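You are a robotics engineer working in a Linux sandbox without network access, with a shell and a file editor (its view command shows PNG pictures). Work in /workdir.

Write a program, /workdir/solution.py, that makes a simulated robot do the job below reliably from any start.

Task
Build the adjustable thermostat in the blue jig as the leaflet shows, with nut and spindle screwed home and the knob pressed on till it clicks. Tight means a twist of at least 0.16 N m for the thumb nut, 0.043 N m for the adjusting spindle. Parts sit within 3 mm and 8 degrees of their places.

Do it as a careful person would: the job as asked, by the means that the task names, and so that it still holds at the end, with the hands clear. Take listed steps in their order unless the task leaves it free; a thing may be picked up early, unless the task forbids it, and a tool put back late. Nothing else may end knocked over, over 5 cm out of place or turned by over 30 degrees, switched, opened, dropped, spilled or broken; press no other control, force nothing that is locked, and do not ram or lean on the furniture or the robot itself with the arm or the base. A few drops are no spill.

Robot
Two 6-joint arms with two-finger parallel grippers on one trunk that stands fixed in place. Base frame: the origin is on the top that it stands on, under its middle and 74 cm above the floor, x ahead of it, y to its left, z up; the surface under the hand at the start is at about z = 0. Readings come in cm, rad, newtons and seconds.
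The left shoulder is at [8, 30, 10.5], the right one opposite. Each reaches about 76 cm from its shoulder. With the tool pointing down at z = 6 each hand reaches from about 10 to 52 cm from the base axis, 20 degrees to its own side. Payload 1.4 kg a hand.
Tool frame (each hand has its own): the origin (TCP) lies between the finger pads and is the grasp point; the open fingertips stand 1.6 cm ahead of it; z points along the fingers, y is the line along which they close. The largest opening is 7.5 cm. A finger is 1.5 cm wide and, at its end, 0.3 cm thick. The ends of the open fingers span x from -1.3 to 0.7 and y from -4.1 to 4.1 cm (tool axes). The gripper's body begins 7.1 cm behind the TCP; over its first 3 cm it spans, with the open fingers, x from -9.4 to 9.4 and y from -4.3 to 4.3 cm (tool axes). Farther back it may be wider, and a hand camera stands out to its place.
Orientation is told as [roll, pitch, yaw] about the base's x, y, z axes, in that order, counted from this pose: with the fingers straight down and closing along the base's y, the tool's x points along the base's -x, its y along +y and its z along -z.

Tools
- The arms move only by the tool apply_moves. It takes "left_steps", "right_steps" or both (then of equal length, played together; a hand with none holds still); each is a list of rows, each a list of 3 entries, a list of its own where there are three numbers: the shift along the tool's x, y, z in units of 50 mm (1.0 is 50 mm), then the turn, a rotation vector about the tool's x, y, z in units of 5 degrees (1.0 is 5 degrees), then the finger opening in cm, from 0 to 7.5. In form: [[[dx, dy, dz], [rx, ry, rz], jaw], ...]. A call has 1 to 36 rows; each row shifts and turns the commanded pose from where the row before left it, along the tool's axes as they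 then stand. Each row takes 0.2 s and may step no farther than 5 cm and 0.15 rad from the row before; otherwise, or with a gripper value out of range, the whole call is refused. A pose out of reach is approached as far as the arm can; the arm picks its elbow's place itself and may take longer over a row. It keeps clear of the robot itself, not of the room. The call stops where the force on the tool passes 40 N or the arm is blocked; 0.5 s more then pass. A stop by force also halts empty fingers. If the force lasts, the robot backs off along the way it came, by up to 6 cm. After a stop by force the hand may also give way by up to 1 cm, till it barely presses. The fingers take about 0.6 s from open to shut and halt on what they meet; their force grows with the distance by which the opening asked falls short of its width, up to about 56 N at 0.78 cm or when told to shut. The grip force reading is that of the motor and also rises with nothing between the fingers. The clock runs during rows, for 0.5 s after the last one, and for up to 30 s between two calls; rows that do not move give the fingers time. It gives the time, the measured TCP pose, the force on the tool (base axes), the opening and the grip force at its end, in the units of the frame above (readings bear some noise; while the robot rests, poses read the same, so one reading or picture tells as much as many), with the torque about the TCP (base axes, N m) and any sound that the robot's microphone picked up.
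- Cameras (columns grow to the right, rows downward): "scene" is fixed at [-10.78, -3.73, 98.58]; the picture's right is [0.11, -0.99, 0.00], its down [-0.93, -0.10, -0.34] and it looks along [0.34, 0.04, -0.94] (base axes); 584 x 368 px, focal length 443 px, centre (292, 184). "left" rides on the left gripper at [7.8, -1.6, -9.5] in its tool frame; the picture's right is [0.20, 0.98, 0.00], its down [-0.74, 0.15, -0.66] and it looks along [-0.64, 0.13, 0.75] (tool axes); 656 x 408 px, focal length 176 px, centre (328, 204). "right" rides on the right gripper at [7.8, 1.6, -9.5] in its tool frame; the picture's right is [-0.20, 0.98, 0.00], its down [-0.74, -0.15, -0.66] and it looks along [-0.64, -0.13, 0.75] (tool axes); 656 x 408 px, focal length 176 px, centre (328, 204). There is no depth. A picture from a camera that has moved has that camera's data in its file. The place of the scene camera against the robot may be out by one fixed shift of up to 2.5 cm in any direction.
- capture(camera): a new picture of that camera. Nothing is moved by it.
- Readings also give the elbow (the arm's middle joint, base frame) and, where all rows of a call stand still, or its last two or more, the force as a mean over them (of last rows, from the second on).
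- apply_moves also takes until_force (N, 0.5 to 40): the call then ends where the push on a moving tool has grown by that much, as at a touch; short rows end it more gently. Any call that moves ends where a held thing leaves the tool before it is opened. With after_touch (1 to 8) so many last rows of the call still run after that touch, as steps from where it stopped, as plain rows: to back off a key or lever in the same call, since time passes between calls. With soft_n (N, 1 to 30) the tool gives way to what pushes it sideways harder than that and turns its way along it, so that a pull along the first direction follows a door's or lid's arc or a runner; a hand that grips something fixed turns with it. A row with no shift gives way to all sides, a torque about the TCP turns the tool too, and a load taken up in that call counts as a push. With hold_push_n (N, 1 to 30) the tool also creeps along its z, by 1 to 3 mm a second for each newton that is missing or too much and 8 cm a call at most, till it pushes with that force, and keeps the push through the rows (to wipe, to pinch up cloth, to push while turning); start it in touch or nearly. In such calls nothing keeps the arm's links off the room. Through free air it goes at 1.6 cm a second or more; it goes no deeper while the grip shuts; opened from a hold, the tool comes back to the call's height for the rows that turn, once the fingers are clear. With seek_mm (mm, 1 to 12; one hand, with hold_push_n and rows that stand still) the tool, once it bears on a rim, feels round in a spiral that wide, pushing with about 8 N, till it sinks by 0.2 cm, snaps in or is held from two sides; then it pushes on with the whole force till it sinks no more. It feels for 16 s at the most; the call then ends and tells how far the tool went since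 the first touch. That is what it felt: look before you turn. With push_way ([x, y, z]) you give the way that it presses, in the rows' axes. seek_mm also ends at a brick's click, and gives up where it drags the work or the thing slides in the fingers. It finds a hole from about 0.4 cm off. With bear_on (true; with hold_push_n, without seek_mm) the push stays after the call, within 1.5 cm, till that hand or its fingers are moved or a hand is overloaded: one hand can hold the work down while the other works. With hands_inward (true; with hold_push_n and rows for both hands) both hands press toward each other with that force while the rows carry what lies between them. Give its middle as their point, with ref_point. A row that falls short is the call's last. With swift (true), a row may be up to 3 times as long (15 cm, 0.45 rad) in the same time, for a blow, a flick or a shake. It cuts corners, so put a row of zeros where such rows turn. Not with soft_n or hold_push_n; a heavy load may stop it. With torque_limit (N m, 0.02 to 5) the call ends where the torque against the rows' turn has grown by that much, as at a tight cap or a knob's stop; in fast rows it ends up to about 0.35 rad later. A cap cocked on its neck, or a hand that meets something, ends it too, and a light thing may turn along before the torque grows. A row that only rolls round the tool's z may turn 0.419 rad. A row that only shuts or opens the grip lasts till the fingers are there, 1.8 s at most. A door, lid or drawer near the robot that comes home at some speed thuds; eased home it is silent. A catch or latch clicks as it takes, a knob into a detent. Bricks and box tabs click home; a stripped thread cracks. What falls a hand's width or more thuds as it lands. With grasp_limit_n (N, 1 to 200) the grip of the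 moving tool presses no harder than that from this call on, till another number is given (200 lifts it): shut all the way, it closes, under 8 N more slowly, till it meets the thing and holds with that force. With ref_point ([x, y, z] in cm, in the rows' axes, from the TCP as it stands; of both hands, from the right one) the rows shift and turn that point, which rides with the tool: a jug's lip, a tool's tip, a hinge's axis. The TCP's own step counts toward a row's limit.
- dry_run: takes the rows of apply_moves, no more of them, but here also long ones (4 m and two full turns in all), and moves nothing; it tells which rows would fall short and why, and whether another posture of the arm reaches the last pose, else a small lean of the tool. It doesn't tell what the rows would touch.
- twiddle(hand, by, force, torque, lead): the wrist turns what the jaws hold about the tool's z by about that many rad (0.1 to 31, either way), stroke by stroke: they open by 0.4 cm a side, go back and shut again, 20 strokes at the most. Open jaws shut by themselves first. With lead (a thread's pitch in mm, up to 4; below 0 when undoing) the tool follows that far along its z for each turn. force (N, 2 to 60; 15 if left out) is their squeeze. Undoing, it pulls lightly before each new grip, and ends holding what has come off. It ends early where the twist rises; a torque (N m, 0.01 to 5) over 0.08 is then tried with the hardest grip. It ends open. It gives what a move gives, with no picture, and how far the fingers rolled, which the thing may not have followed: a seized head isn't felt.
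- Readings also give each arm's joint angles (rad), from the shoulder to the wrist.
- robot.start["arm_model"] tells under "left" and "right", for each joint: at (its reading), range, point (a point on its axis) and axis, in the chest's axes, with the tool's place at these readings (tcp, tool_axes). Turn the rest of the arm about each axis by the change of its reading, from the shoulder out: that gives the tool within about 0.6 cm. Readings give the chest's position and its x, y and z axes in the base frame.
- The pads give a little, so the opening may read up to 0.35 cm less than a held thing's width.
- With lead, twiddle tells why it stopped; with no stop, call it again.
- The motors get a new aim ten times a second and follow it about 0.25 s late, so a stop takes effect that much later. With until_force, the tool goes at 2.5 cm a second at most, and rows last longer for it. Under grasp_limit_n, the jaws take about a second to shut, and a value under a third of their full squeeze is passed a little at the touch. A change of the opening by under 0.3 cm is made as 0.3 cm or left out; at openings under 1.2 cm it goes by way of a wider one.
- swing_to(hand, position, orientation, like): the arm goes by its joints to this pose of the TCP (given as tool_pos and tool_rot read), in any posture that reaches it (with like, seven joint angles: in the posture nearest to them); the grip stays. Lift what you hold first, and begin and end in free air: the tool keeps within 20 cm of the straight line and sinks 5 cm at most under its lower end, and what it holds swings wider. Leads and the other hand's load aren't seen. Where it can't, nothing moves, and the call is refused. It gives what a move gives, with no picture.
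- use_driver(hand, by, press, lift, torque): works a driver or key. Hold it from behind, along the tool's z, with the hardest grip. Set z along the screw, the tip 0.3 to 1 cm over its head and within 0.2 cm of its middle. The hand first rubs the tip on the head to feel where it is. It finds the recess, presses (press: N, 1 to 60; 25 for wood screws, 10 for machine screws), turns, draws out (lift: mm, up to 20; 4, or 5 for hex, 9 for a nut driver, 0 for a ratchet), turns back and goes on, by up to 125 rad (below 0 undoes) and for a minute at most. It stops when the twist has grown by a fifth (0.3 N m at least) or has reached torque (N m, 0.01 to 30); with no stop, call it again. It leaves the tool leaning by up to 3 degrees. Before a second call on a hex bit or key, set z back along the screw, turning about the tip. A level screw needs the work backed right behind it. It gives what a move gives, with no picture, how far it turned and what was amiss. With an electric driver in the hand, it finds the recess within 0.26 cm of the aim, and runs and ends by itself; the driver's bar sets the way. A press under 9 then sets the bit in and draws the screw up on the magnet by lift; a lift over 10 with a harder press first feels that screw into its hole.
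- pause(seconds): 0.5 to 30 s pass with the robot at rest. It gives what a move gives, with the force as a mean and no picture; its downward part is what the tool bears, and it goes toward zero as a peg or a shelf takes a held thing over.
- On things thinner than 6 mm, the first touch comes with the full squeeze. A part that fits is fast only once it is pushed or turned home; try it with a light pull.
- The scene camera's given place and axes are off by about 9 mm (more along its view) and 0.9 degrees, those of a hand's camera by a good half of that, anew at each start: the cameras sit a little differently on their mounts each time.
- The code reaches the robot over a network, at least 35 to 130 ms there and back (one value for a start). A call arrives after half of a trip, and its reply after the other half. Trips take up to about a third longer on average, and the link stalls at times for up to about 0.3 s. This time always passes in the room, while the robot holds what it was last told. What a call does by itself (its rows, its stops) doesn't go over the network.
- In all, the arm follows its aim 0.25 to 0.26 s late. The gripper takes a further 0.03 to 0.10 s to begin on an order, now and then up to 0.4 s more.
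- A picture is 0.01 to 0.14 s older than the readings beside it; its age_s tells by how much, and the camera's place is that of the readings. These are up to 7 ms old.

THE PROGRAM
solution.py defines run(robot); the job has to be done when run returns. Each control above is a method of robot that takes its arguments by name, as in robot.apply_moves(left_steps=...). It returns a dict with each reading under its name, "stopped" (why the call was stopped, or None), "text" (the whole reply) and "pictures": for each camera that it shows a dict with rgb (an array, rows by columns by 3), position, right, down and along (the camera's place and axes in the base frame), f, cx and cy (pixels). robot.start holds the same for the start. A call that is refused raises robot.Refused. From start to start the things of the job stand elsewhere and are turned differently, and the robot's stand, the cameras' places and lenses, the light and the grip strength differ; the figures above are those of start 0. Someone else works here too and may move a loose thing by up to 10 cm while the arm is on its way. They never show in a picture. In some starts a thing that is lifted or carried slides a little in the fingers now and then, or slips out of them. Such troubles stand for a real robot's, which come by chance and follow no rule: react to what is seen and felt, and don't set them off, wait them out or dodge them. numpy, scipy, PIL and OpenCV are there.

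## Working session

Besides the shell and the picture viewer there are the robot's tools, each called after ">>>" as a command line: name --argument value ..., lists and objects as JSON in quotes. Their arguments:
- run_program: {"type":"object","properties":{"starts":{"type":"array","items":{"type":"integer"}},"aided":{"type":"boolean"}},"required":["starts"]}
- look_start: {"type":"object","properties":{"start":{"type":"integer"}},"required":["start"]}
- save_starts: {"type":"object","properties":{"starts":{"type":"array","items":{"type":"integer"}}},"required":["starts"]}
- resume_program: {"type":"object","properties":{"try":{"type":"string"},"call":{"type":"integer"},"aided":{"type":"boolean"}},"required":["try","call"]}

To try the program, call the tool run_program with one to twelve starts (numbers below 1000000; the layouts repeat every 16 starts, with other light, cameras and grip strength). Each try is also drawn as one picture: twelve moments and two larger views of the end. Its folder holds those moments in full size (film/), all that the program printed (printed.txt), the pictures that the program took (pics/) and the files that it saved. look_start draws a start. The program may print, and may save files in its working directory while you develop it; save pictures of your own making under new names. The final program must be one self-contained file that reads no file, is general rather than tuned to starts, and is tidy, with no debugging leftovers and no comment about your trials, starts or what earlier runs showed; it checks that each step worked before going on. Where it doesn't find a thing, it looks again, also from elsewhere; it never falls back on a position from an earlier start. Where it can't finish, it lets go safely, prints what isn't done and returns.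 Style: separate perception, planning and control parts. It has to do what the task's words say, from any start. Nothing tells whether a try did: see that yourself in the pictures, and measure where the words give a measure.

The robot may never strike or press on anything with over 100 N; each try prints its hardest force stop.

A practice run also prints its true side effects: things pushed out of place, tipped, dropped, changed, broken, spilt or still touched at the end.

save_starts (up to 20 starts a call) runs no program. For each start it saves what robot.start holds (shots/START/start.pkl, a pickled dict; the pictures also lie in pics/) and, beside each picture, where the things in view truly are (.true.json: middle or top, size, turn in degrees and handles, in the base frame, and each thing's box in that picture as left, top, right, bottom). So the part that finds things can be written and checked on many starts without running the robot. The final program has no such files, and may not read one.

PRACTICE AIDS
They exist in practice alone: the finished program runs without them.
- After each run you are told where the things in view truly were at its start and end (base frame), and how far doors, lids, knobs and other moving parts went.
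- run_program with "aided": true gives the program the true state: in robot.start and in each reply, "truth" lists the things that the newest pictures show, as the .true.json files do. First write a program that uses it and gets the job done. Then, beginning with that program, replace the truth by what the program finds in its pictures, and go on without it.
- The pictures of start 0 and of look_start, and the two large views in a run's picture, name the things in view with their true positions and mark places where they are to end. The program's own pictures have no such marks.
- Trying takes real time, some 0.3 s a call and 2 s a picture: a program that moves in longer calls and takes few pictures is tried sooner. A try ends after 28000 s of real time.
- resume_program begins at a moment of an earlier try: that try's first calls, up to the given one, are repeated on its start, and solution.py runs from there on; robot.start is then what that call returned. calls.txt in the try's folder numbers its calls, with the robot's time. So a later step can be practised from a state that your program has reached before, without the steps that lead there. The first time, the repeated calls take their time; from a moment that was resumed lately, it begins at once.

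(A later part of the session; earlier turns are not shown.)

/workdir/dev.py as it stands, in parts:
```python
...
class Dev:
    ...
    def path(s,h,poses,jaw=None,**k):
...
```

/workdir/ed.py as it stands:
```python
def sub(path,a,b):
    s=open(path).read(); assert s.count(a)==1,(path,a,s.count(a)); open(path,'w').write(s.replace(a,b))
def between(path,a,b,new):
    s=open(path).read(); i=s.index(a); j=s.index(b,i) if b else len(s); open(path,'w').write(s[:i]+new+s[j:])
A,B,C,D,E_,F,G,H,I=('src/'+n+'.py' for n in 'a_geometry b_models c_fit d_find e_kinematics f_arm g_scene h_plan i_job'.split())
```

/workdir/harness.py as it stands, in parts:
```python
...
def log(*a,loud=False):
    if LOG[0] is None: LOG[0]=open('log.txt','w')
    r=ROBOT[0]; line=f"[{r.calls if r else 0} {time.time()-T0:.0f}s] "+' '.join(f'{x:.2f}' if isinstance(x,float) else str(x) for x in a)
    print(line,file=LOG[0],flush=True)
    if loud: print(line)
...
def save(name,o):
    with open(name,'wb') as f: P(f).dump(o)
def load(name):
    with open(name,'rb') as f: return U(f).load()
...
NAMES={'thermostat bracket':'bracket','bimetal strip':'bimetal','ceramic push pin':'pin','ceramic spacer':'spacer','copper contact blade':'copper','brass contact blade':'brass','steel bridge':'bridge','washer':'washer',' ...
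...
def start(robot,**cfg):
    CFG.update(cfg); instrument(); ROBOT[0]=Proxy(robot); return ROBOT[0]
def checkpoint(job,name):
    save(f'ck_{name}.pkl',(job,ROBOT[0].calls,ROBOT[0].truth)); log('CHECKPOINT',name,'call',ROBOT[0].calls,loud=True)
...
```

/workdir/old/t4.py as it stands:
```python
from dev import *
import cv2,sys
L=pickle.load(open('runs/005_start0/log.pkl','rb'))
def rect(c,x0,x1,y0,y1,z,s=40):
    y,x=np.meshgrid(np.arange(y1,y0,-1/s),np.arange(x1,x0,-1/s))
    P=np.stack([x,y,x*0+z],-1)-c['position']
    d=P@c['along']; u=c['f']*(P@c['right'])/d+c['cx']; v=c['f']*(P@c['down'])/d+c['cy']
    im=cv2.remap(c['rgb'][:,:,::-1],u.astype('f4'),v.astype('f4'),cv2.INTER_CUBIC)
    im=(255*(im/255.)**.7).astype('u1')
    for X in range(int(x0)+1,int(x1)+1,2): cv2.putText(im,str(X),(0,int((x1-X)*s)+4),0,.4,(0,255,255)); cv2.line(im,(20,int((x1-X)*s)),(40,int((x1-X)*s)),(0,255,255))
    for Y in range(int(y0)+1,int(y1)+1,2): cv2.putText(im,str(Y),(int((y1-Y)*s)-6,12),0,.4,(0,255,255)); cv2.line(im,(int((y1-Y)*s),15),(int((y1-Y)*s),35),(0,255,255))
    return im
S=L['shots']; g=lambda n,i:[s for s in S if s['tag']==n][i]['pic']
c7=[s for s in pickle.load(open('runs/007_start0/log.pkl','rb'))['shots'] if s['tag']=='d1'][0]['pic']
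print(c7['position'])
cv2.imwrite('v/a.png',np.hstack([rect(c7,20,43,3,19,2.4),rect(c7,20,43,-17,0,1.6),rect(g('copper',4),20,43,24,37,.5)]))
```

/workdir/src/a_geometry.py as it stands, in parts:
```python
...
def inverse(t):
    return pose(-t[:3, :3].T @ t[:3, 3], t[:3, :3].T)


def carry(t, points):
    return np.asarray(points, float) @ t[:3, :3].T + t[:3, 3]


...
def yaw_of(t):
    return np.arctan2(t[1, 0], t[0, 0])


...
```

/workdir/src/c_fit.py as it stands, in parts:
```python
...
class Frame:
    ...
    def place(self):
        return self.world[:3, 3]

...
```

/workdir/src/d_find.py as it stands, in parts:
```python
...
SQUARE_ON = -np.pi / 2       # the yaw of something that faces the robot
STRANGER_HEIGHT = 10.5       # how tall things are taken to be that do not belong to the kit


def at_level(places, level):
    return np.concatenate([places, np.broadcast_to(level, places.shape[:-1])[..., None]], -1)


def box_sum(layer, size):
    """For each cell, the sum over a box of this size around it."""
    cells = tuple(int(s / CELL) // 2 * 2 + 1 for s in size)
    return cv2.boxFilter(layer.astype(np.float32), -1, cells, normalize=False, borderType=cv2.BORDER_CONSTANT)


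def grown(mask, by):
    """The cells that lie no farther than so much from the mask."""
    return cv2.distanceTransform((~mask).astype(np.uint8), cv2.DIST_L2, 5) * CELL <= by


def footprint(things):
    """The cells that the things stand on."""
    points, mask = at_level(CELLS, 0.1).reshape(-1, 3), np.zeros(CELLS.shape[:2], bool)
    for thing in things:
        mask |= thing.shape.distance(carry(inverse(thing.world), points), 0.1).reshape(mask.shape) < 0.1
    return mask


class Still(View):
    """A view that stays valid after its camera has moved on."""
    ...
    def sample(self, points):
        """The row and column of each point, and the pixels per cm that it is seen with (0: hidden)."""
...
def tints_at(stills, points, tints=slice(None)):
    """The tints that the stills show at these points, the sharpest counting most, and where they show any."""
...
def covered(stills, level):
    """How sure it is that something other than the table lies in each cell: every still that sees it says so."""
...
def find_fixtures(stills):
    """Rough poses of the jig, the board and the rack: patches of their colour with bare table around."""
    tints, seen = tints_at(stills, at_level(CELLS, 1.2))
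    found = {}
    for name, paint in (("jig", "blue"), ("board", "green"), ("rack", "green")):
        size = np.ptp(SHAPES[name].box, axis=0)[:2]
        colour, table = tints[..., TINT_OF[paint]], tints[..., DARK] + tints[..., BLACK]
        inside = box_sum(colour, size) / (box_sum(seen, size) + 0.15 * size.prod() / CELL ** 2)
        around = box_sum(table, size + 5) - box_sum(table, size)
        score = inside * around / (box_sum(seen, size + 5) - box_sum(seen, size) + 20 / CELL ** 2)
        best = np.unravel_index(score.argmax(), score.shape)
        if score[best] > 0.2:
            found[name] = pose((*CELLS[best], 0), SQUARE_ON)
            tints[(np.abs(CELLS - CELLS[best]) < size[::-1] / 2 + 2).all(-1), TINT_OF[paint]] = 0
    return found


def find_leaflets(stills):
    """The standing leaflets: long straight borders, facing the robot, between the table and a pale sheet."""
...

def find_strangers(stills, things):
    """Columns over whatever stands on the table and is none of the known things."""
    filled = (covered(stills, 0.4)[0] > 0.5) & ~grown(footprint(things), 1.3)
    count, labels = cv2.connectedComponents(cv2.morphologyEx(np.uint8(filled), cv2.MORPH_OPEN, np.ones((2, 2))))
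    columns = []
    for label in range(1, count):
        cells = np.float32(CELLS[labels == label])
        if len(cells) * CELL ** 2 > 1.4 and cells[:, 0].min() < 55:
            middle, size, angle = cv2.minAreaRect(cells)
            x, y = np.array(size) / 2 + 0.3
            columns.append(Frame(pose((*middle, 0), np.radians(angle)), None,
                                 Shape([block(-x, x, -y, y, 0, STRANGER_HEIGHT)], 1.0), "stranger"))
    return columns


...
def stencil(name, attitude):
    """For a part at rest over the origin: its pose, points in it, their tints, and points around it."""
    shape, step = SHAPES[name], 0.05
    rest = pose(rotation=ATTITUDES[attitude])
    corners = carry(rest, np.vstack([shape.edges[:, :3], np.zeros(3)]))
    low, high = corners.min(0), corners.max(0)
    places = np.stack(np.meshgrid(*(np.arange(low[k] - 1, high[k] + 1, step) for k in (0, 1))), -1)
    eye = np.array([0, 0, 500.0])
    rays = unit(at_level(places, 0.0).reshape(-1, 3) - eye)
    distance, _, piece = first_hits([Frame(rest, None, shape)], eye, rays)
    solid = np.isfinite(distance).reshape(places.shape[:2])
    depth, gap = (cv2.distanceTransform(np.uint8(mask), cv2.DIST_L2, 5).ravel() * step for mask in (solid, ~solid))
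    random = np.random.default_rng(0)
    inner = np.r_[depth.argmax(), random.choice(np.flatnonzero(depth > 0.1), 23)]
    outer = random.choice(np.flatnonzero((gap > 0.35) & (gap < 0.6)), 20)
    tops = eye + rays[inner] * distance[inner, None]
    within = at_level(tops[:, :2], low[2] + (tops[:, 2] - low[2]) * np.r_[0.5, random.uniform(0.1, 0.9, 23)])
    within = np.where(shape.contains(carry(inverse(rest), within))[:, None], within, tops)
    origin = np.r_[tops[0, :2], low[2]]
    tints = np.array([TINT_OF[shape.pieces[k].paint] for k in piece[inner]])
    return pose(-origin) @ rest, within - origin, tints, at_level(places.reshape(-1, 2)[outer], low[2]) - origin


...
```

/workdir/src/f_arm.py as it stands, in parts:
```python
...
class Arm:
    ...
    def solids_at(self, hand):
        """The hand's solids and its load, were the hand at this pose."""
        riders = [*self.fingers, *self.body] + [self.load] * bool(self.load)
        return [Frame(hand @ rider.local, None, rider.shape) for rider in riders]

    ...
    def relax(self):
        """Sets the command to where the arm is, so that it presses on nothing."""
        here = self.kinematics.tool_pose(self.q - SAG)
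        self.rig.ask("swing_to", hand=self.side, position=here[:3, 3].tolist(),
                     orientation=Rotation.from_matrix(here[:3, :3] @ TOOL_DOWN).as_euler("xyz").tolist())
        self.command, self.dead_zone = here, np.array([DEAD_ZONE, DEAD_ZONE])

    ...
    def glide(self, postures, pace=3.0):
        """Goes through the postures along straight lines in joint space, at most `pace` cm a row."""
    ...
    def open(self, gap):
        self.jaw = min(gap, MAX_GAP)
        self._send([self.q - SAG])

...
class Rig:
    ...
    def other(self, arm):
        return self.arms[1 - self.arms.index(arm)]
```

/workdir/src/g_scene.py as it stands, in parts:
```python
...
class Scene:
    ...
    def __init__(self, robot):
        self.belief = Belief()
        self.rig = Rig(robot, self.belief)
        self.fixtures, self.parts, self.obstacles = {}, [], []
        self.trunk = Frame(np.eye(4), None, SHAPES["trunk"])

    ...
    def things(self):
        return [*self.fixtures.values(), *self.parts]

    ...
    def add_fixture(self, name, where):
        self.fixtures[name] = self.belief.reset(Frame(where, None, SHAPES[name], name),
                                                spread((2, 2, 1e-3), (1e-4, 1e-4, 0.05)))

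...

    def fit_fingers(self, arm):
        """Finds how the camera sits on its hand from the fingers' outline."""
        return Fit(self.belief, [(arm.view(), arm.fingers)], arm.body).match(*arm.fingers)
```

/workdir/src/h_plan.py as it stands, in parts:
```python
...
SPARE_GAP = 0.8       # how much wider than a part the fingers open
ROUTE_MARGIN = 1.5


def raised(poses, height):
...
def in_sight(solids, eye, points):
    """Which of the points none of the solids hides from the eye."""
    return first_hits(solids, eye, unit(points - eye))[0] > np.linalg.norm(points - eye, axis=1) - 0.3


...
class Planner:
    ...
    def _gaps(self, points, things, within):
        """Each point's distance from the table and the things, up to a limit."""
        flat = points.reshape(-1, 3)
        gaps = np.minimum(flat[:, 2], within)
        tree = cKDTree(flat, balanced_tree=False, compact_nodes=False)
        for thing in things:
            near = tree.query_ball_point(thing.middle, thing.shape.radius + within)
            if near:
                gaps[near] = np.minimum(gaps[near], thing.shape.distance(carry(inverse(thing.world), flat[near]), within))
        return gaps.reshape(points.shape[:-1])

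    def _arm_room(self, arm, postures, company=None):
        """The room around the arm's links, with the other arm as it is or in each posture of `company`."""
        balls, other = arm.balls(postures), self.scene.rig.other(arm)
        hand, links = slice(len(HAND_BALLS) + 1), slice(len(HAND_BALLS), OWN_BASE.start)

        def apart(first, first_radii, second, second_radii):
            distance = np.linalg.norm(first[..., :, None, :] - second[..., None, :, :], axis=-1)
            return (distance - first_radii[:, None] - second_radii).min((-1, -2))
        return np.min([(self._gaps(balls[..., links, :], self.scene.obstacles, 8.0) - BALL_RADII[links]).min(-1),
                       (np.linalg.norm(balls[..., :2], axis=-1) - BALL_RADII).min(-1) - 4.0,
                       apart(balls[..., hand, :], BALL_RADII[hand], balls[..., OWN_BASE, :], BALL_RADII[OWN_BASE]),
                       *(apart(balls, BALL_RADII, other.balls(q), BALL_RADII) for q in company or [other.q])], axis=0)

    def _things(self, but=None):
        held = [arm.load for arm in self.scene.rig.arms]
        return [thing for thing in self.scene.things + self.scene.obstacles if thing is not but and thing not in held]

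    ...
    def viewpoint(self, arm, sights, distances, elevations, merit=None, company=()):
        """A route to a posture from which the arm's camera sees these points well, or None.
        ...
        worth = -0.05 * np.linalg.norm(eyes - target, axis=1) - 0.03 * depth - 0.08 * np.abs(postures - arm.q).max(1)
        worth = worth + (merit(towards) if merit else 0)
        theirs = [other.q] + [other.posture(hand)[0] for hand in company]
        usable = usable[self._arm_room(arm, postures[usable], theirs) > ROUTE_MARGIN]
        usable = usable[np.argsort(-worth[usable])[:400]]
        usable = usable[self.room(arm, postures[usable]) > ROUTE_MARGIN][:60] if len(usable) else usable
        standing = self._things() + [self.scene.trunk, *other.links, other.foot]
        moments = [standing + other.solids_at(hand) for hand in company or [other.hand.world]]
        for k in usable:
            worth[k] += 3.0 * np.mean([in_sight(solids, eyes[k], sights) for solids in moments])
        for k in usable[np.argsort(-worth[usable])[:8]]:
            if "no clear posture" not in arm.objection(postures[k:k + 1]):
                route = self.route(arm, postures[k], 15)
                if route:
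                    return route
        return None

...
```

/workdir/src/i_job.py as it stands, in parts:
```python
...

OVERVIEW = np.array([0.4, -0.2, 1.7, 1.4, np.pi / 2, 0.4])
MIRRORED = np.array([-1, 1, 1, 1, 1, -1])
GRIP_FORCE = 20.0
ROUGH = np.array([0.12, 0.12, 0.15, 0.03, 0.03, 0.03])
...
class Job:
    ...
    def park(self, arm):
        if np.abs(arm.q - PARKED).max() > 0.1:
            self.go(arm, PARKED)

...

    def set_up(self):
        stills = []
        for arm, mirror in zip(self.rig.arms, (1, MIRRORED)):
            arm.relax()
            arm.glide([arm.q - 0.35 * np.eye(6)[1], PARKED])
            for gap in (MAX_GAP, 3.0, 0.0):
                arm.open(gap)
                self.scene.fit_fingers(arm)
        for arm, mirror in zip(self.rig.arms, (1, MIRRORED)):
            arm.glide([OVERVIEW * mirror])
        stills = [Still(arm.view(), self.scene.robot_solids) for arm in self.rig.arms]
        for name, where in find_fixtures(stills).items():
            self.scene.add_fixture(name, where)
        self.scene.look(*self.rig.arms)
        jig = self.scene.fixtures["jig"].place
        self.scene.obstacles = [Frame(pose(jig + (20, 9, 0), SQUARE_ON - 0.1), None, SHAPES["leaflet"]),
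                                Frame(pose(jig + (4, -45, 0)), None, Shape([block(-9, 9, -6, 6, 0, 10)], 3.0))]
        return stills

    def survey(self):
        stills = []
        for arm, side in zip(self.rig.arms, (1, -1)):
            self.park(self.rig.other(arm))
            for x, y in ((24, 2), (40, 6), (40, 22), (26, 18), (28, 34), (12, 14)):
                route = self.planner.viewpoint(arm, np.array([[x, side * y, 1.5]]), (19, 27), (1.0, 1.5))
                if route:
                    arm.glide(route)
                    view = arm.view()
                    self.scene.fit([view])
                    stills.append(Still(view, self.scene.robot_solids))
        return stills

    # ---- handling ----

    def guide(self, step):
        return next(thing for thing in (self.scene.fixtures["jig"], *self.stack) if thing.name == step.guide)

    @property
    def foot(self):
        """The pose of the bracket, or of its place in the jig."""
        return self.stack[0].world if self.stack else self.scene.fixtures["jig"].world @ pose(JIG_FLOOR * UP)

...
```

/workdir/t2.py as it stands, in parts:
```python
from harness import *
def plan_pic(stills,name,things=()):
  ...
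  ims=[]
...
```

```bash
cd /workdir && python3 - <<'E'
import json,glob
for k in range(16):
    f=glob.glob(f'shots/{k}/**/*.true.json',recursive=True)
    seen={}
    for p in f:
        d=json.load(open(p))
        ts=d if isinstance(d,list) else d.get('things',d)
        for t in ts:
            seen[(t['name'],tuple(round(x) for x in t['centre'][:2]))]=t
    if k==0: print(list(seen.values())[0])
    print(k,'; '.join(f"{t['name'].split()[-1][:7] if 'blade' not in t['name'] else t['name'][:5]}({t['centre'][0]:.0f},{t['centre'][1]:.0f},{t['centre'][2]:.1f}|{t.get('yaw',0):.0f}{'/'+str(round(t['tilt'])) if t.get('tilt',0)>3 else ''})" for t in seen.values()))
E
```

```text
{'name': 'thermostat bracket', 'centre': [39.5, 21.9, 2.1], 'size': [7.4, 2.2, 4.2], 'yaw': 18.0, 'tilt': 0, 'foot_top_z': [0.0, 4.2], 'box': [246, 87, 288, 168]}
0 bracket(40,22,2.1|18); strip(25,31,1.8|-95); pin(42,2,0.7|40); spacer(31,-9,1.9|-90); coppe(31,30,1.6|-86); spacer(26,-9,2.7|-93); brass(35,31,1.4|-91); spacer(26,-13,2.7|-90); bridge(40,32,1.8|-88); washer(34,-6,1.7|-85); ring(30,-13,2.6|-90); nut(31,19,0.6|-135); spindle(38,6,0.9|70/90); knob(15,-11,0.9|-88); thermos(38,-31,4.7|-84); thermos(38,-37,4.7|-103)
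1 bracket(16,1,2.1|-23); strip(26,21,1.8|-90); pin(38,-8,0.7|139); tube(36,18,1.5|12); spacer(30,-19,1.9|-62); coppe(31,22,1.6|-90); spacer(26,-19,2.7|-90); brass(34,21,1.4|-90); spacer(26,-23,2.7|-90); bridge(39,21,1.8|-90); washer(36,-17,1.7|-106); ring(30,-23,2.6|-90); nut(43,5,0.6|73); spindle(33,-33,0.9|58/90); knob(42,-32,0.9|43); thermos(38,-41,4.7|-84)
2 bracket(12,0,2.1|0); strip(20,26,1.8|-90); pin(37,18,0.7|-155); tube(24,16,1.0|-2); spacer(20,-10,2.7|-90); coppe(25,26,1.6|-85); spacer(20,-14,2.7|-90); brass(30,26,1.4|-93); spacer(28,-14,1.9|-73); bridge(34,25,1.8|-92); washer(24,-11,1.7|-98); ring(25,-18,2.6|-90); spindle(37,-16,0.9|143/90); knob(31,4,0.9|-24); thermos(33,-36,4.7|-84); thermos(33,-42,4.7|-103)
3 bracket(42,-24,2.1|-58); strip(21,26,1.8|-88); spacer(20,-10,2.7|-90); coppe(25,27,1.6|-86); spacer(27,-14,1.9|-75); brass(28,26,1.4|-90); spacer(20,-18,2.7|-90); bridge(34,26,1.8|-85); washer(25,-10,2.5|-90); ring(25,-18,2.6|-90); nut(14,-24,0.6|17); spindle(32,15,0.9|85/90); knob(9,13,0.9|143); thermos(33,-36,4.7|-84); thermos(33,-42,4.7|-103); thermos(26,-36,4.7|-77)
4 bracket(10,12,2.1|90); strip(20,31,1.8|-90); tube(28,-19,1.0|158); spacer(20,-5,2.7|-90); coppe(24,30,1.6|-90); spacer(28,-8,1.9|-105); brass(29,31,1.4|-99); spacer(20,-13,2.7|-90); bridge(34,31,1.8|-81); washer(25,-5,2.5|-90); ring(25,-13,2.6|-90); nut(31,4,0.6|163); spindle(32,17,0.9|108/90); knob(39,-21,0.9|-50); thermos(33,-31,4.7|-84); thermos(33,-37,4.7|-103)
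5 bracket(44,-4,2.1|-86); strip(25,21,1.8|-91); spacer(26,-15,2.7|-90); coppe(30,21,1.6|-90); spacer(28,-19,1.9|-96); brass(34,21,1.4|-92); spacer(35,-23,1.9|-52); bridge(38,21,1.8|-84); washer(34,-19,1.7|-76); ring(30,-23,2.6|-90); nut(23,10,0.6|13); spindle(39,10,0.9|-35/90); knob(35,-4,0.9|62); thermos(38,-41,4.7|-84); thermos(31,-41,4.7|-77); thermos(38,-47,4.7|-103)
6 bracket(42,-9,2.1|-61); strip(25,21,1.8|-90); spacer(30,-18,1.9|-98); coppe(29,20,1.6|-95); spacer(26,-19,2.7|-90); brass(34,21,1.4|-90); spacer(34,-23,1.9|-93); bridge(39,22,1.8|-101); washer(34,-18,1.7|-90); ring(30,-23,2.6|-90); nut(45,-1,0.6|144); spindle(19,11,0.9|-52/90); knob(33,-6,0.9|63); thermos(38,-41,4.7|-84); thermos(31,-41,4.7|-77); thermos(38,-47,4.7|-103)
7 bracket(12,6,2.1|-4); strip(20,20,1.8|-84); pin(37,1,0.7|-6); tube(34,14,1.0|-137); spacer(20,-15,2.7|-90); coppe(23,20,1.6|-91); spacer(29,-22,1.9|-92); brass(29,22,1.4|-90); spacer(24,-19,1.9|-119); bridge(34,22,1.8|-86); washer(31,-17,1.7|-107); ring(25,-23,2.6|-90); nut(41,-20,0.6|-171); spindle(16,-24,0.9|51/90); knob(20,-32,0.9|-50); thermos(33,-41,4.7|-84)
8 bracket(37,-8,2.1|107); strip(19,26,1.8|-87); spacer(26,-14,1.9|-109); coppe(24,26,1.6|-92); spacer(20,-14,2.7|-90); brass(29,26,1.4|-90); spacer(20,-18,2.7|-90); bridge(34,25,1.8|-94); ring(25,-18,2.6|-90); nut(11,14,0.6|-165); spindle(29,11,0.9|179/90); knob(36,3,0.9|101); thermos(33,-36,4.7|-84); thermos(33,-42,4.7|-103); thermos(26,-36,4.7|-77); thermos(26,-42,4.7|-97)
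9 bracket(2,10,2.1|148); strip(19,36,1.8|-83); tube(39,-12,1.0|-129); spacer(20,0,2.7|-90); coppe(25,35,1.6|-93); spacer(23,-4,1.9|-97); brass(29,36,1.4|-88); spacer(21,-8,2.7|-95); bridge(34,36,1.8|-84); washer(27,-3,1.7|-87); ring(25,-8,2.6|-90); nut(31,-18,0.6|124); spindle(37,6,0.9|-153/90); knob(9,0,0.9|-96); leaflet(52,25,13.3|-88); thermos(33,-32,4.7|-103)
10 bracket(19,-8,2.1|37); strip(25,21,1.8|-90); tube(46,-11,1.0|134); spacer(26,-15,2.7|-90); coppe(29,21,1.6|-91); spacer(35,-19,1.9|-84); brass(34,21,1.4|-94); spacer(26,-19,2.7|-89); bridge(38,22,1.8|-99); washer(31,-16,1.7|-96); ring(30,-23,2.6|-90); nut(35,13,0.6|50); spindle(46,5,0.9|-80/90); knob(36,-8,0.9|116); thermos(38,-41,4.7|-84); thermos(31,-41,4.7|-77)
11 bracket(36,-8,2.1|36); strip(24,16,1.8|-89); tube(31,-16,1.0|-103); spacer(35,-22,1.9|-56); spacer(26,-24,2.7|-90); brass(34,16,1.4|-93); spacer(26,-28,2.7|-90); bridge(39,16,1.8|-90); washer(29,-22,1.7|-96); ring(30,-28,2.6|-90); nut(41,-23,0.6|-102); spindle(42,3,0.9|46/90); knob(35,-1,0.9|-49); thermos(38,-46,4.7|-84); thermos(31,-46,4.7|-77); thermos(25,-46,4.7|-94)
12 bracket(14,14,2.1|-22); strip(19,24,1.7|-88/18); tube(40,16,1.0|-71); spacer(24,-14,1.9|-86); coppe(23,26,1.6|-86); spacer(20,-14,2.7|-90); brass(29,26,1.4|-90); spacer(31,-14,1.9|-63); bridge(33,26,1.8|-87); ring(25,-18,2.6|-90); nut(35,-2,0.6|121); spindle(14,-6,0.9|155/90); knob(34,-25,0.9|-126); thermos(33,-36,4.7|-84); thermos(33,-42,4.7|-103); thermos(26,-36,4.7|-77)
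13 bracket(10,-5,2.1|-2); strip(20,26,1.8|-90); pin(35,12,0.7|-55); tube(37,-21,1.0|-70); spacer(30,-13,1.9|-93); coppe(26,26,1.6|-90); spacer(25,-13,1.9|-89); brass(29,26,1.4|-94); spacer(20,-18,2.7|-90); bridge(34,26,1.8|-90); washer(25,-10,2.5|-90); ring(25,-18,2.6|-90); nut(32,-28,0.6|-27); spindle(16,8,0.9|73/90); knob(9,-13,0.9|29); thermos(33,-36,4.7|-84)
14 bracket(39,-5,2.1|77); strip(24,20,1.8|-91); pin(27,-36,0.7|1); spacer(26,-15,2.7|-90); coppe(30,21,1.6|-89); spacer(35,-21,1.9|-100); brass(34,21,1.4|-93); spacer(31,-18,1.9|-89); bridge(38,21,1.8|-96); washer(36,-15,1.7|-107); ring(30,-23,2.6|-90); nut(17,-14,0.6|88); spindle(42,-20,0.9|5/90); knob(32,3,0.9|-165); thermos(38,-41,4.7|-84); thermos(31,-41,4.7|-77)
15 bracket(9,-15,2.1|-143); strip(20,11,1.8|-90); tube(29,-21,1.0|-144); spacer(25,-28,1.9|-96); coppe(26,10,1.6|-84); spacer(31,-32,1.9|-122); brass(30,12,1.4|-89); spacer(20,-33,2.7|-90); bridge(34,11,1.8|-90); ring(25,-33,2.6|-90); nut(26,-42,0.6|-170); knob(42,-15,0.9|-77); leaflet(56,-9,13.3|-87); thermos(33,-51,4.7|-84); thermos(26,-51,4.7|-77); thermos(33,-57,4.7|-103)
```

```bash
cd /workdir && free -m && nproc && cat > /tmp/e.py <<'E'
from ed import *
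sub(D,"""    inner = np.r_[depth.argmax(), random.choice(np.flatnonzero(depth > 0.1), 23)]""",
"""    inner = np.r_[depth.argmax(), random.choice(np.flatnonzero(depth > min(0.1, 0.6 * depth.max())), 23)]""")
E
PYTHONPATH=. python3 /tmp/e.py && python3 t4.py 5 && python3 t4.py 7
```

```text
               total        used        free      shared  buff/cache   available
Mem:            3984         340        3528          13         338        3644
Swap:              0           0           0
2
stills 0.7999279499053955
[(array([50.99,  2.63]), np.float64(-96.0))] 1.9161229133605957
bracket 1.0s (0.72,0.73|11|0.1) (0.68,0.75|11|0.1) (0.41,0.76|11|0.7) (0.48,0.67|11|0.3) (0.50,0.55|12|25.2)
bridge 1.2s (0.94,0.89|12|0.2) (0.74,0.72|12|5.5) (0.72,0.74|12|1.0) (0.68,0.73|12|5.0) (0.67,0.62|12|5.3)
bimetal 0.5s (0.99,0.74|13|0.2) (0.67,0.69|12|0.9) (0.42,0.56|12|3.7) (0.38,0.52|12|21.6) (0.00,0.50|0|46.6)
copper 0.4s (0.97,0.77|14|0.2) (0.75,0.70|13|0.9) (0.68,0.65|13|0.2) (0.58,0.65|13|0.9) (0.10,0.43|13|1.6)
brass 0.4s (0.98,0.95|13|0.2) (0.98,0.94|13|0.2) (0.83,0.87|13|0.2) (0.72,0.79|13|0.9) (0.67,0.74|12|0.9)
spindle 0.5s (0.89,0.70|13|0.2) (0.51,0.69|13|4.8) (0.33,0.61|7|57.0) (0.19,0.73|7|59.7) (0.16,0.46|9|31.4)
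spacer 0.5s (0.86,1.00|9|0.1) (0.93,0.88|11|0.0) (0.93,0.88|12|0.1) (0.50,0.74|12|0.9) (0.33,0.24|12|1.2)
spacer 0.6s (0.93,0.88|11|0.0) (0.93,0.88|12|0.1) (0.50,0.74|12|0.9) (0.38,0.21|9|17.2) (0.33,0.24|12|1.2)
spacer 0.5s (0.93,0.88|12|0.1) (0.50,0.74|12|0.9) (0.30,0.36|8|19.2) (0.38,0.21|9|17.2) (0.33,0.24|12|1.2)
ring 0.2s (0.82,0.88|11|0.0) (0.60,0.88|10|0.9)
nut 0.4s (0.64,0.74|11|0.2) (0.48,0.41|10|53.7) (0.39,0.47|10|52.2) (0.36,0.45|11|51.9) (0.27,0.29|10|52.7)
knob 0.5s (0.94,0.35|9|0.1) (0.86,0.37|10|0.2) (0.02,0.10|12|18.5) (0.00,0.12|12|19.5) (0.00,0.10|12|17.4)
washer 0.4s (0.80,1.00|9|0.0) (0.46,0.41|7|33.2) (0.33,0.54|13|25.4) (0.33,0.25|7|33.3) (0.15,0.11|8|31.2)
tube 0.5s (0.92,0.78|7|0.1) (0.75,0.81|8|0.1) (0.24,0.84|7|65.8) (0.31,0.60|5|22.4) (0.22,0.59|7|65.7)
pin 0.3s (0.46,0.81|8|45.3) (0.45,0.57|9|42.5) (0.48,0.54|8|44.3) (0.44,0.38|9|40.2) (0.38,0.33|9|39.3)
[(array([ 31., -40.]), array([0.8, 0.8])), (array([ 37.5 , -40.25]), array([1.05, 0.8 ])), (array([ 49.25, -50.5 ]), array([1.3 , 1.55])), (array([ 60.  , -50.75]), array([2.05, 6.3 ]))]Traceback (most recent call last):
  File "/workdir/t4.py", line 19, in <module>
    cv2.imwrite('v/p.png',plan_pic([Still(s,s.solids,fx) for s in old],'',ls+st+known))
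                          ~~~~~~~~^^^^^^^^^^^^^^^^^^^^^^^^^^^^^^^^^^^^^^^^^^^^^^^^^^^^
  File "/workdir/t2.py", line 4, in plan_pic
    im=(t@cols).astype('u1'); f,s=covered(stills,0.); im2=np.dstack([f*200+s*40]*3).astype('u1')
        ~^~~~~
ValueError: matmul: Input operand 1 has a mismatch in its core dimension 0, with gufunc signature (n?,k),(k,m?)->(n?,m?) (size 8 is different from 9)
```

```bash
cd /workdir && sed -i 's/im=(t@cols)/im=(t[...,:8]@cols)/' t2.py && python3 t4.py 7 && python3 - <<'E'
from harness import *
first,old,sc,truth,now=load('runs/011_start7/stills.pkl')
print(len(old),[ (t['name'],t['centre'],t['size']) for t in truth.values() if t['name'] not in NAMES])
ims=[s.rgb[::-1,::-1,::-1].astype('u1') for s in old[-6:]]
cv2.imwrite('v/q.png',np.vstack([np.hstack(ims[i:i+2]) for i in range(0,6,2)]))
E
```

```text
stills 0.7142961025238037
[(array([47.36,  3.89]), np.float64(-84.0))] 1.9157440662384033
bracket 0.7s (0.95,0.81|10|0.7) (0.80,0.84|11|0.6) (0.64,0.55|10|0.9) (0.59,0.59|10|27.3) (0.56,0.62|11|27.2)
bridge 0.8s (0.85,0.87|11|0.7) (0.81,0.91|12|0.6) (0.75,0.84|11|5.6) (0.66,0.79|11|6.2) (0.59,0.70|12|1.1)
bimetal 0.4s (0.93,0.48|12|0.6) (0.64,0.48|8|75.8) (0.47,0.56|7|76.6) (0.35,0.51|7|78.4) (0.18,0.57|7|75.9)
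copper 0.6s (0.96,0.73|12|0.6) (0.64,0.71|12|0.6) (0.48,0.40|12|1.1) (0.18,0.47|12|2.8) (0.17,0.34|13|1.2)
brass 0.7s (0.94,0.95|13|0.7) (0.95,0.93|13|0.7) (0.74,0.86|13|0.7) (0.60,0.75|12|1.0) (0.52,0.67|13|2.0)
spindle 0.3s (0.32,0.73|8|36.1) (0.20,0.80|7|38.4) (0.22,0.78|7|40.7) (0.22,0.73|7|39.8) (0.23,0.56|8|35.8)
spacer 0.5s (0.84,0.90|13|0.1) (0.93,0.76|11|0.0) (0.90,0.78|12|0.0) (0.46,0.28|8|10.7) (0.37,0.25|10|1.1)
spacer 0.5s (0.93,0.76|11|0.0) (0.90,0.78|12|0.0) (0.46,0.28|8|10.7) (0.35,0.33|11|0.9) (0.37,0.25|10|1.1)
spacer 0.4s (0.90,0.78|12|0.0) (0.46,0.28|8|10.7) (0.42,0.21|11|9.6) (0.22,0.21|12|31.7) (0.13,0.14|9|20.2)
ring 0.3s (0.76,0.60|14|0.0) (0.49,0.49|13|0.9)
nut 0.3s (0.65,0.80|11|0.1) (0.63,0.78|11|0.0) (0.60,0.75|11|0.1) (0.40,0.33|11|23.0) (0.23,0.25|11|22.3)
knob 0.3s (0.45,0.44|8|0.8) (0.24,0.48|7|30.6) (0.19,0.49|6|31.7) (0.24,0.31|6|32.3) (0.02,0.45|5|35.4)
washer 0.4s (0.94,0.99|14|0.0) (0.46,0.50|11|16.9) (0.37,0.40|12|31.6) (0.24,0.53|7|24.1) (0.36,0.33|8|18.7)
tube 0.5s (0.51,0.75|10|35.2) (0.33,0.80|7|65.7) (0.44,0.58|11|43.3) (0.41,0.57|11|43.3) (0.20,0.63|10|34.1)
pin 0.2s (0.88,0.94|10|0.1) (0.65,0.77|10|42.9) (0.67,0.74|11|42.7) (0.44,0.81|11|42.7) (0.29,0.82|7|51.8)
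[(array([ -0.75, -22.5 ]), array([1.8 , 2.05])), (array([ 16.51, -34.68]), array([8.79, 4.85])), (array([ 35.  , -40.25]), array([1.55, 0.8 ])), (array([ 55.63, -55.4 ]), array([ 6.9, 10.1]))]
10 [('stiff-lead thermostat', [26.4, -41.1, 4.7], [3.0, 1.8, 9.4]), ('thermostat leaflet', [56.1, 3.9, 13.3], [42.0, 19.3, 26.5])]
```

View /workdir/v/q.png

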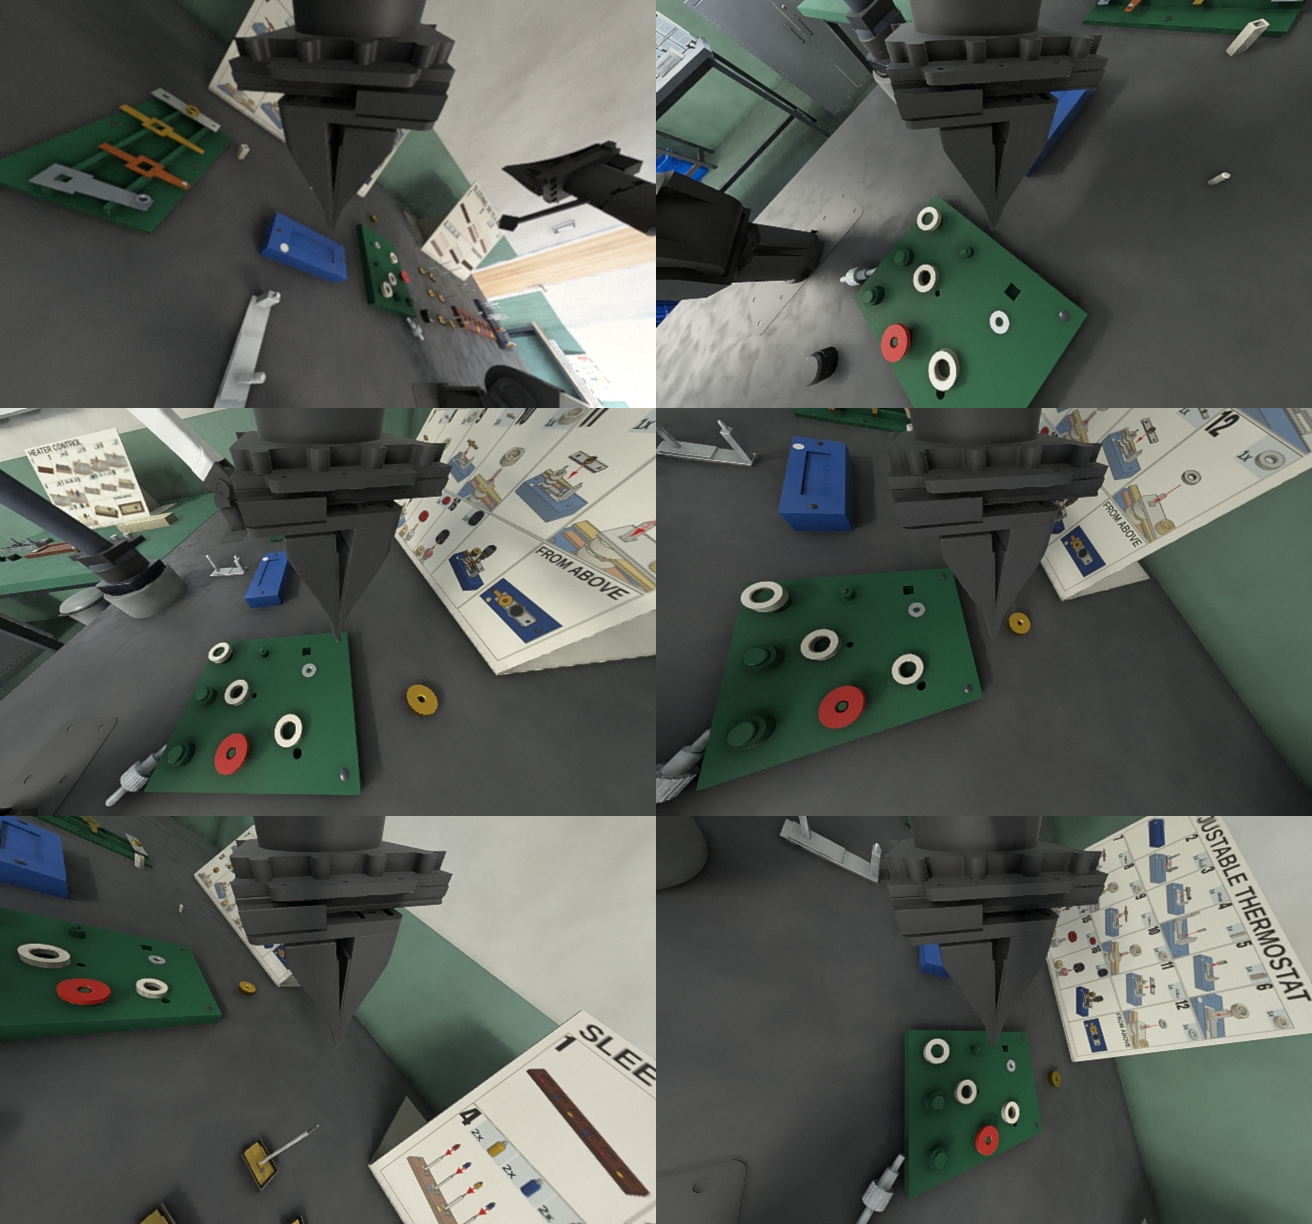

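```bash
cd /workdir && cp -r src old/src_0930 && cat > /tmp/e.py <<'E'
from ed import *
between(D,"def find_strangers","# ====",'''def find_strangers(stills, things):
    """The cells in which something stands that is none of the known things."""
    tints = tints_at(stills, at_level(CELLS, 0.6))[0]
    filled = (tints[..., :LIGHT].sum(-1) > 0.4) | ((covered(stills, 0.4)[0] > 0.5) & (tints[..., LIGHT] > 0.4))
    filled &= ~grown(footprint(things), 1.3) & (CELLS[..., 0] < FAR_EDGE)
    return filled & (box_sum(filled, (2.0, 2.0)) * CELL ** 2 > 1.2)


''')
sub(D,'''STRANGER_HEIGHT = 10.5       # how tall things are taken to be that do not belong to the kit
''','''FAR_EDGE = 54.0              # nothing farther ahead can be picked up
''')
sub(D,'''def grown(mask, by):
    """The cells that lie no farther than so much from the mask."""
    return cv2.distanceTransform((~mask).astype(np.uint8), cv2.DIST_L2, 5) * CELL <= by
''','''def distances_to(mask):
    return cv2.distanceTransform((~mask).astype(np.uint8), cv2.DIST_L2, 5) * CELL


def grown(mask, by):
    return distances_to(mask) <= by


def around(point, radius):
    return np.linalg.norm(CELLS - point[:2], axis=-1) < radius


def at_cells(layer, points):
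    """What the layer holds in the cells that these points lie over."""
    cells = np.clip(np.rint((points[..., :2] - CELLS[0, 0]) / CELL).astype(int), 0, np.array(layer.shape) - 1)
    return layer[cells[..., 0], cells[..., 1]]
''')
sub(D,'''        around = box_sum(table, size + 5) - box_sum(table, size)
        score = inside * around /''','''        border = box_sum(table, size + 5) - box_sum(table, size)
        score = inside * border /''')
sub(G,'''        self.fixtures, self.parts, self.obstacles = {}, [], []
''','''        self.fixtures, self.parts, self.leaflets = {}, [], []
        self.to_strangers = np.zeros(CELLS.shape[:2])      # till it has been seen, anything may stand anywhere
''')
sub(G,'''    def fit_fingers(''','''    def still(self, arm):
        view = arm.view()
        if self.fixtures:
            self.fit([view])
        return Still(view, self.robot_solids, [*self.fixtures.values(), *self.leaflets])

    def fit_fingers(''')
sub(H,'''        gaps = np.minimum(flat[:, 2], within)
''','''        beside, above = at_cells(self.scene.to_strangers, flat), flat[:, 2] - STRANGER_HEIGHT
        gaps = np.minimum(np.minimum(flat[:, 2], within), np.hypot(beside, np.maximum(above, 0)) - 0.5)
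''')
sub(H,"self.scene.obstacles, 8.0)","self.scene.leaflets, 8.0)")
sub(H,"self.scene.things + self.scene.obstacles if","self.scene.things + self.scene.leaflets if")
sub(H,"ROUTE_MARGIN = 1.5\n","ROUTE_MARGIN = 1.5\nSTRANGER_HEIGHT = 9.5       # how tall things are taken to be that do not belong to the kit\n")
sub(H,'''        for k in usable:
            worth[k] += 3.0 * np.mean([in_sight(solids, eyes[k], sights) for solids in moments])
''','''        for k in usable:
            local, own = carry(inverse(cameras[k]), sights), arm.solids_at(cameras[k] @ inverse(arm.camera.local))
            shown = (np.abs(local[:, :2]) < [1.6, 1.0] * local[:, 2:]).all(1) & in_sight(own, eyes[k], sights)
            worth[k] += 3.0 * np.mean([shown & in_sight(solids, eyes[k], sights) for solids in moments])
''')
between(I,"OVERVIEW = ","GRIP_FORCE",'''OVERVIEWS = np.array([(0.45, -0.44, 1.33, 1.39, np.pi / 2, 1.72), (0.18, -0.37, 1.89, 1.42, np.pi / 2, 0.63),
                      (0.14, -0.53, 1.92, 1.39, np.pi / 2, -1.0), (-0.5, -0.44, 1.5, 1.39, np.pi / 2, 0.0)])
''')
between(I,"    def set_up(self):","    # ---- handling",'''    def set_up(self):
        for arm in self.rig.arms:
            arm.relax()
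            arm.glide([arm.q - 0.35 * np.eye(6)[1], PARKED])
            for gap in (MAX_GAP, 3.0, 0.0):
                arm.open(gap)
                self.scene.fit_fingers(arm)
        for name, where in find_fixtures(self.overview()).items():
            self.scene.add_fixture(name, where)
        stills = self.overview()
        self.scene.leaflets = find_leaflets(stills)
        return stills

    def overview(self):
        stills = []
        for arm in self.rig.arms:
            for posture in OVERVIEWS:
                arm.glide([posture])
                stills.append(self.scene.still(arm))
            arm.glide([PARKED])
        return stills

    def free_table(self):
        """The cells in which a part may lie."""
        feet = [arm.foot for arm in self.rig.arms]
        in_reach = np.any([around(foot.place, 54.0) for foot in feet], axis=0)
        return in_reach & (CELLS[..., 0] > -3) & (CELLS[..., 0] < FAR_EDGE) & ~footprint(
            [*feet, self.scene.trunk, *self.scene.leaflets])

    def survey(self, area, sharpness, distances):
        """Takes stills till they show the area with so many pixels to the cm, as far as the arms get."""
        stills, points, lacking = [], at_level(CELLS, 1.0), area.copy()
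        left, right = self.rig.arms
        for arm, share in ((left, CELLS[..., 1] > -4), (right, CELLS[..., 1] < 12), (left, CELLS[..., 1] > -12)):
            while (lacking & share).sum() * CELL ** 2 > min(8.0, 0.2 * area.sum() * CELL ** 2):
                crowd = cv2.GaussianBlur(np.float32(lacking & share), (0, 0), 5 / CELL) * (lacking & share)
                middle = CELLS[np.unravel_index(crowd.argmax(), crowd.shape)]
                sights = points[lacking & around(middle, 12.0)]
                if len(sights) * CELL ** 2 < min(8.0, 0.2 * area.sum() * CELL ** 2):
                    break
                share = share & ~around(middle, 6.0)
                self.park(self.rig.other(arm))
                route = self.planner.viewpoint(arm, sights[::len(sights) // 40 + 1], distances, (0.9, 1.5))
                if route:
                    arm.glide(route)
                    stills.append(self.scene.still(arm))
                    lacking &= stills[-1].sample(points)[1] < sharpness
        return stills

''')
E
PYTHONPATH=. python3 /tmp/e.py && cat > solution.py <<'E'
import sys; sys.path.insert(0,'/workdir')
from harness import *
def slim(stills):
    out=[]
    for s in stills:
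        s=copy.copy(s); s.__dict__.pop('tints'); out.append(s)
    return out
def run(robot):
    robot=start(robot); job=self=Job(robot)
    try:
        ov=Job.overview; got=[]
        def ov2(s):
            r=ov(s); got.append(slim(r)); return r
        Job.overview=ov2
        a=job.set_up(); log('fixtures',{n:f.place[:2] for n,f in job.scene.fixtures.items()},[(l.place[:2],np.degrees(yaw_of(l.world)).round()) for l in job.scene.leaflets],loud=True)
        save('first.pkl',got); del a
        area=job.free_table()&around(job.scene.fixtures['jig'].place+[0,-8,0],40)
        b=job.survey(area,6.0,(18,27)); log('survey',len(b),loud=True)
        for arm in job.rig.arms: job.park(arm)
        save('stills.pkl',(got[1],slim(b),job,robot.truth)); checkpoint(job,'survey')
    except Exception: log(traceback.format_exc(),loud=True)
E
python3 -c "import harness"
```

```text
(no output)
```

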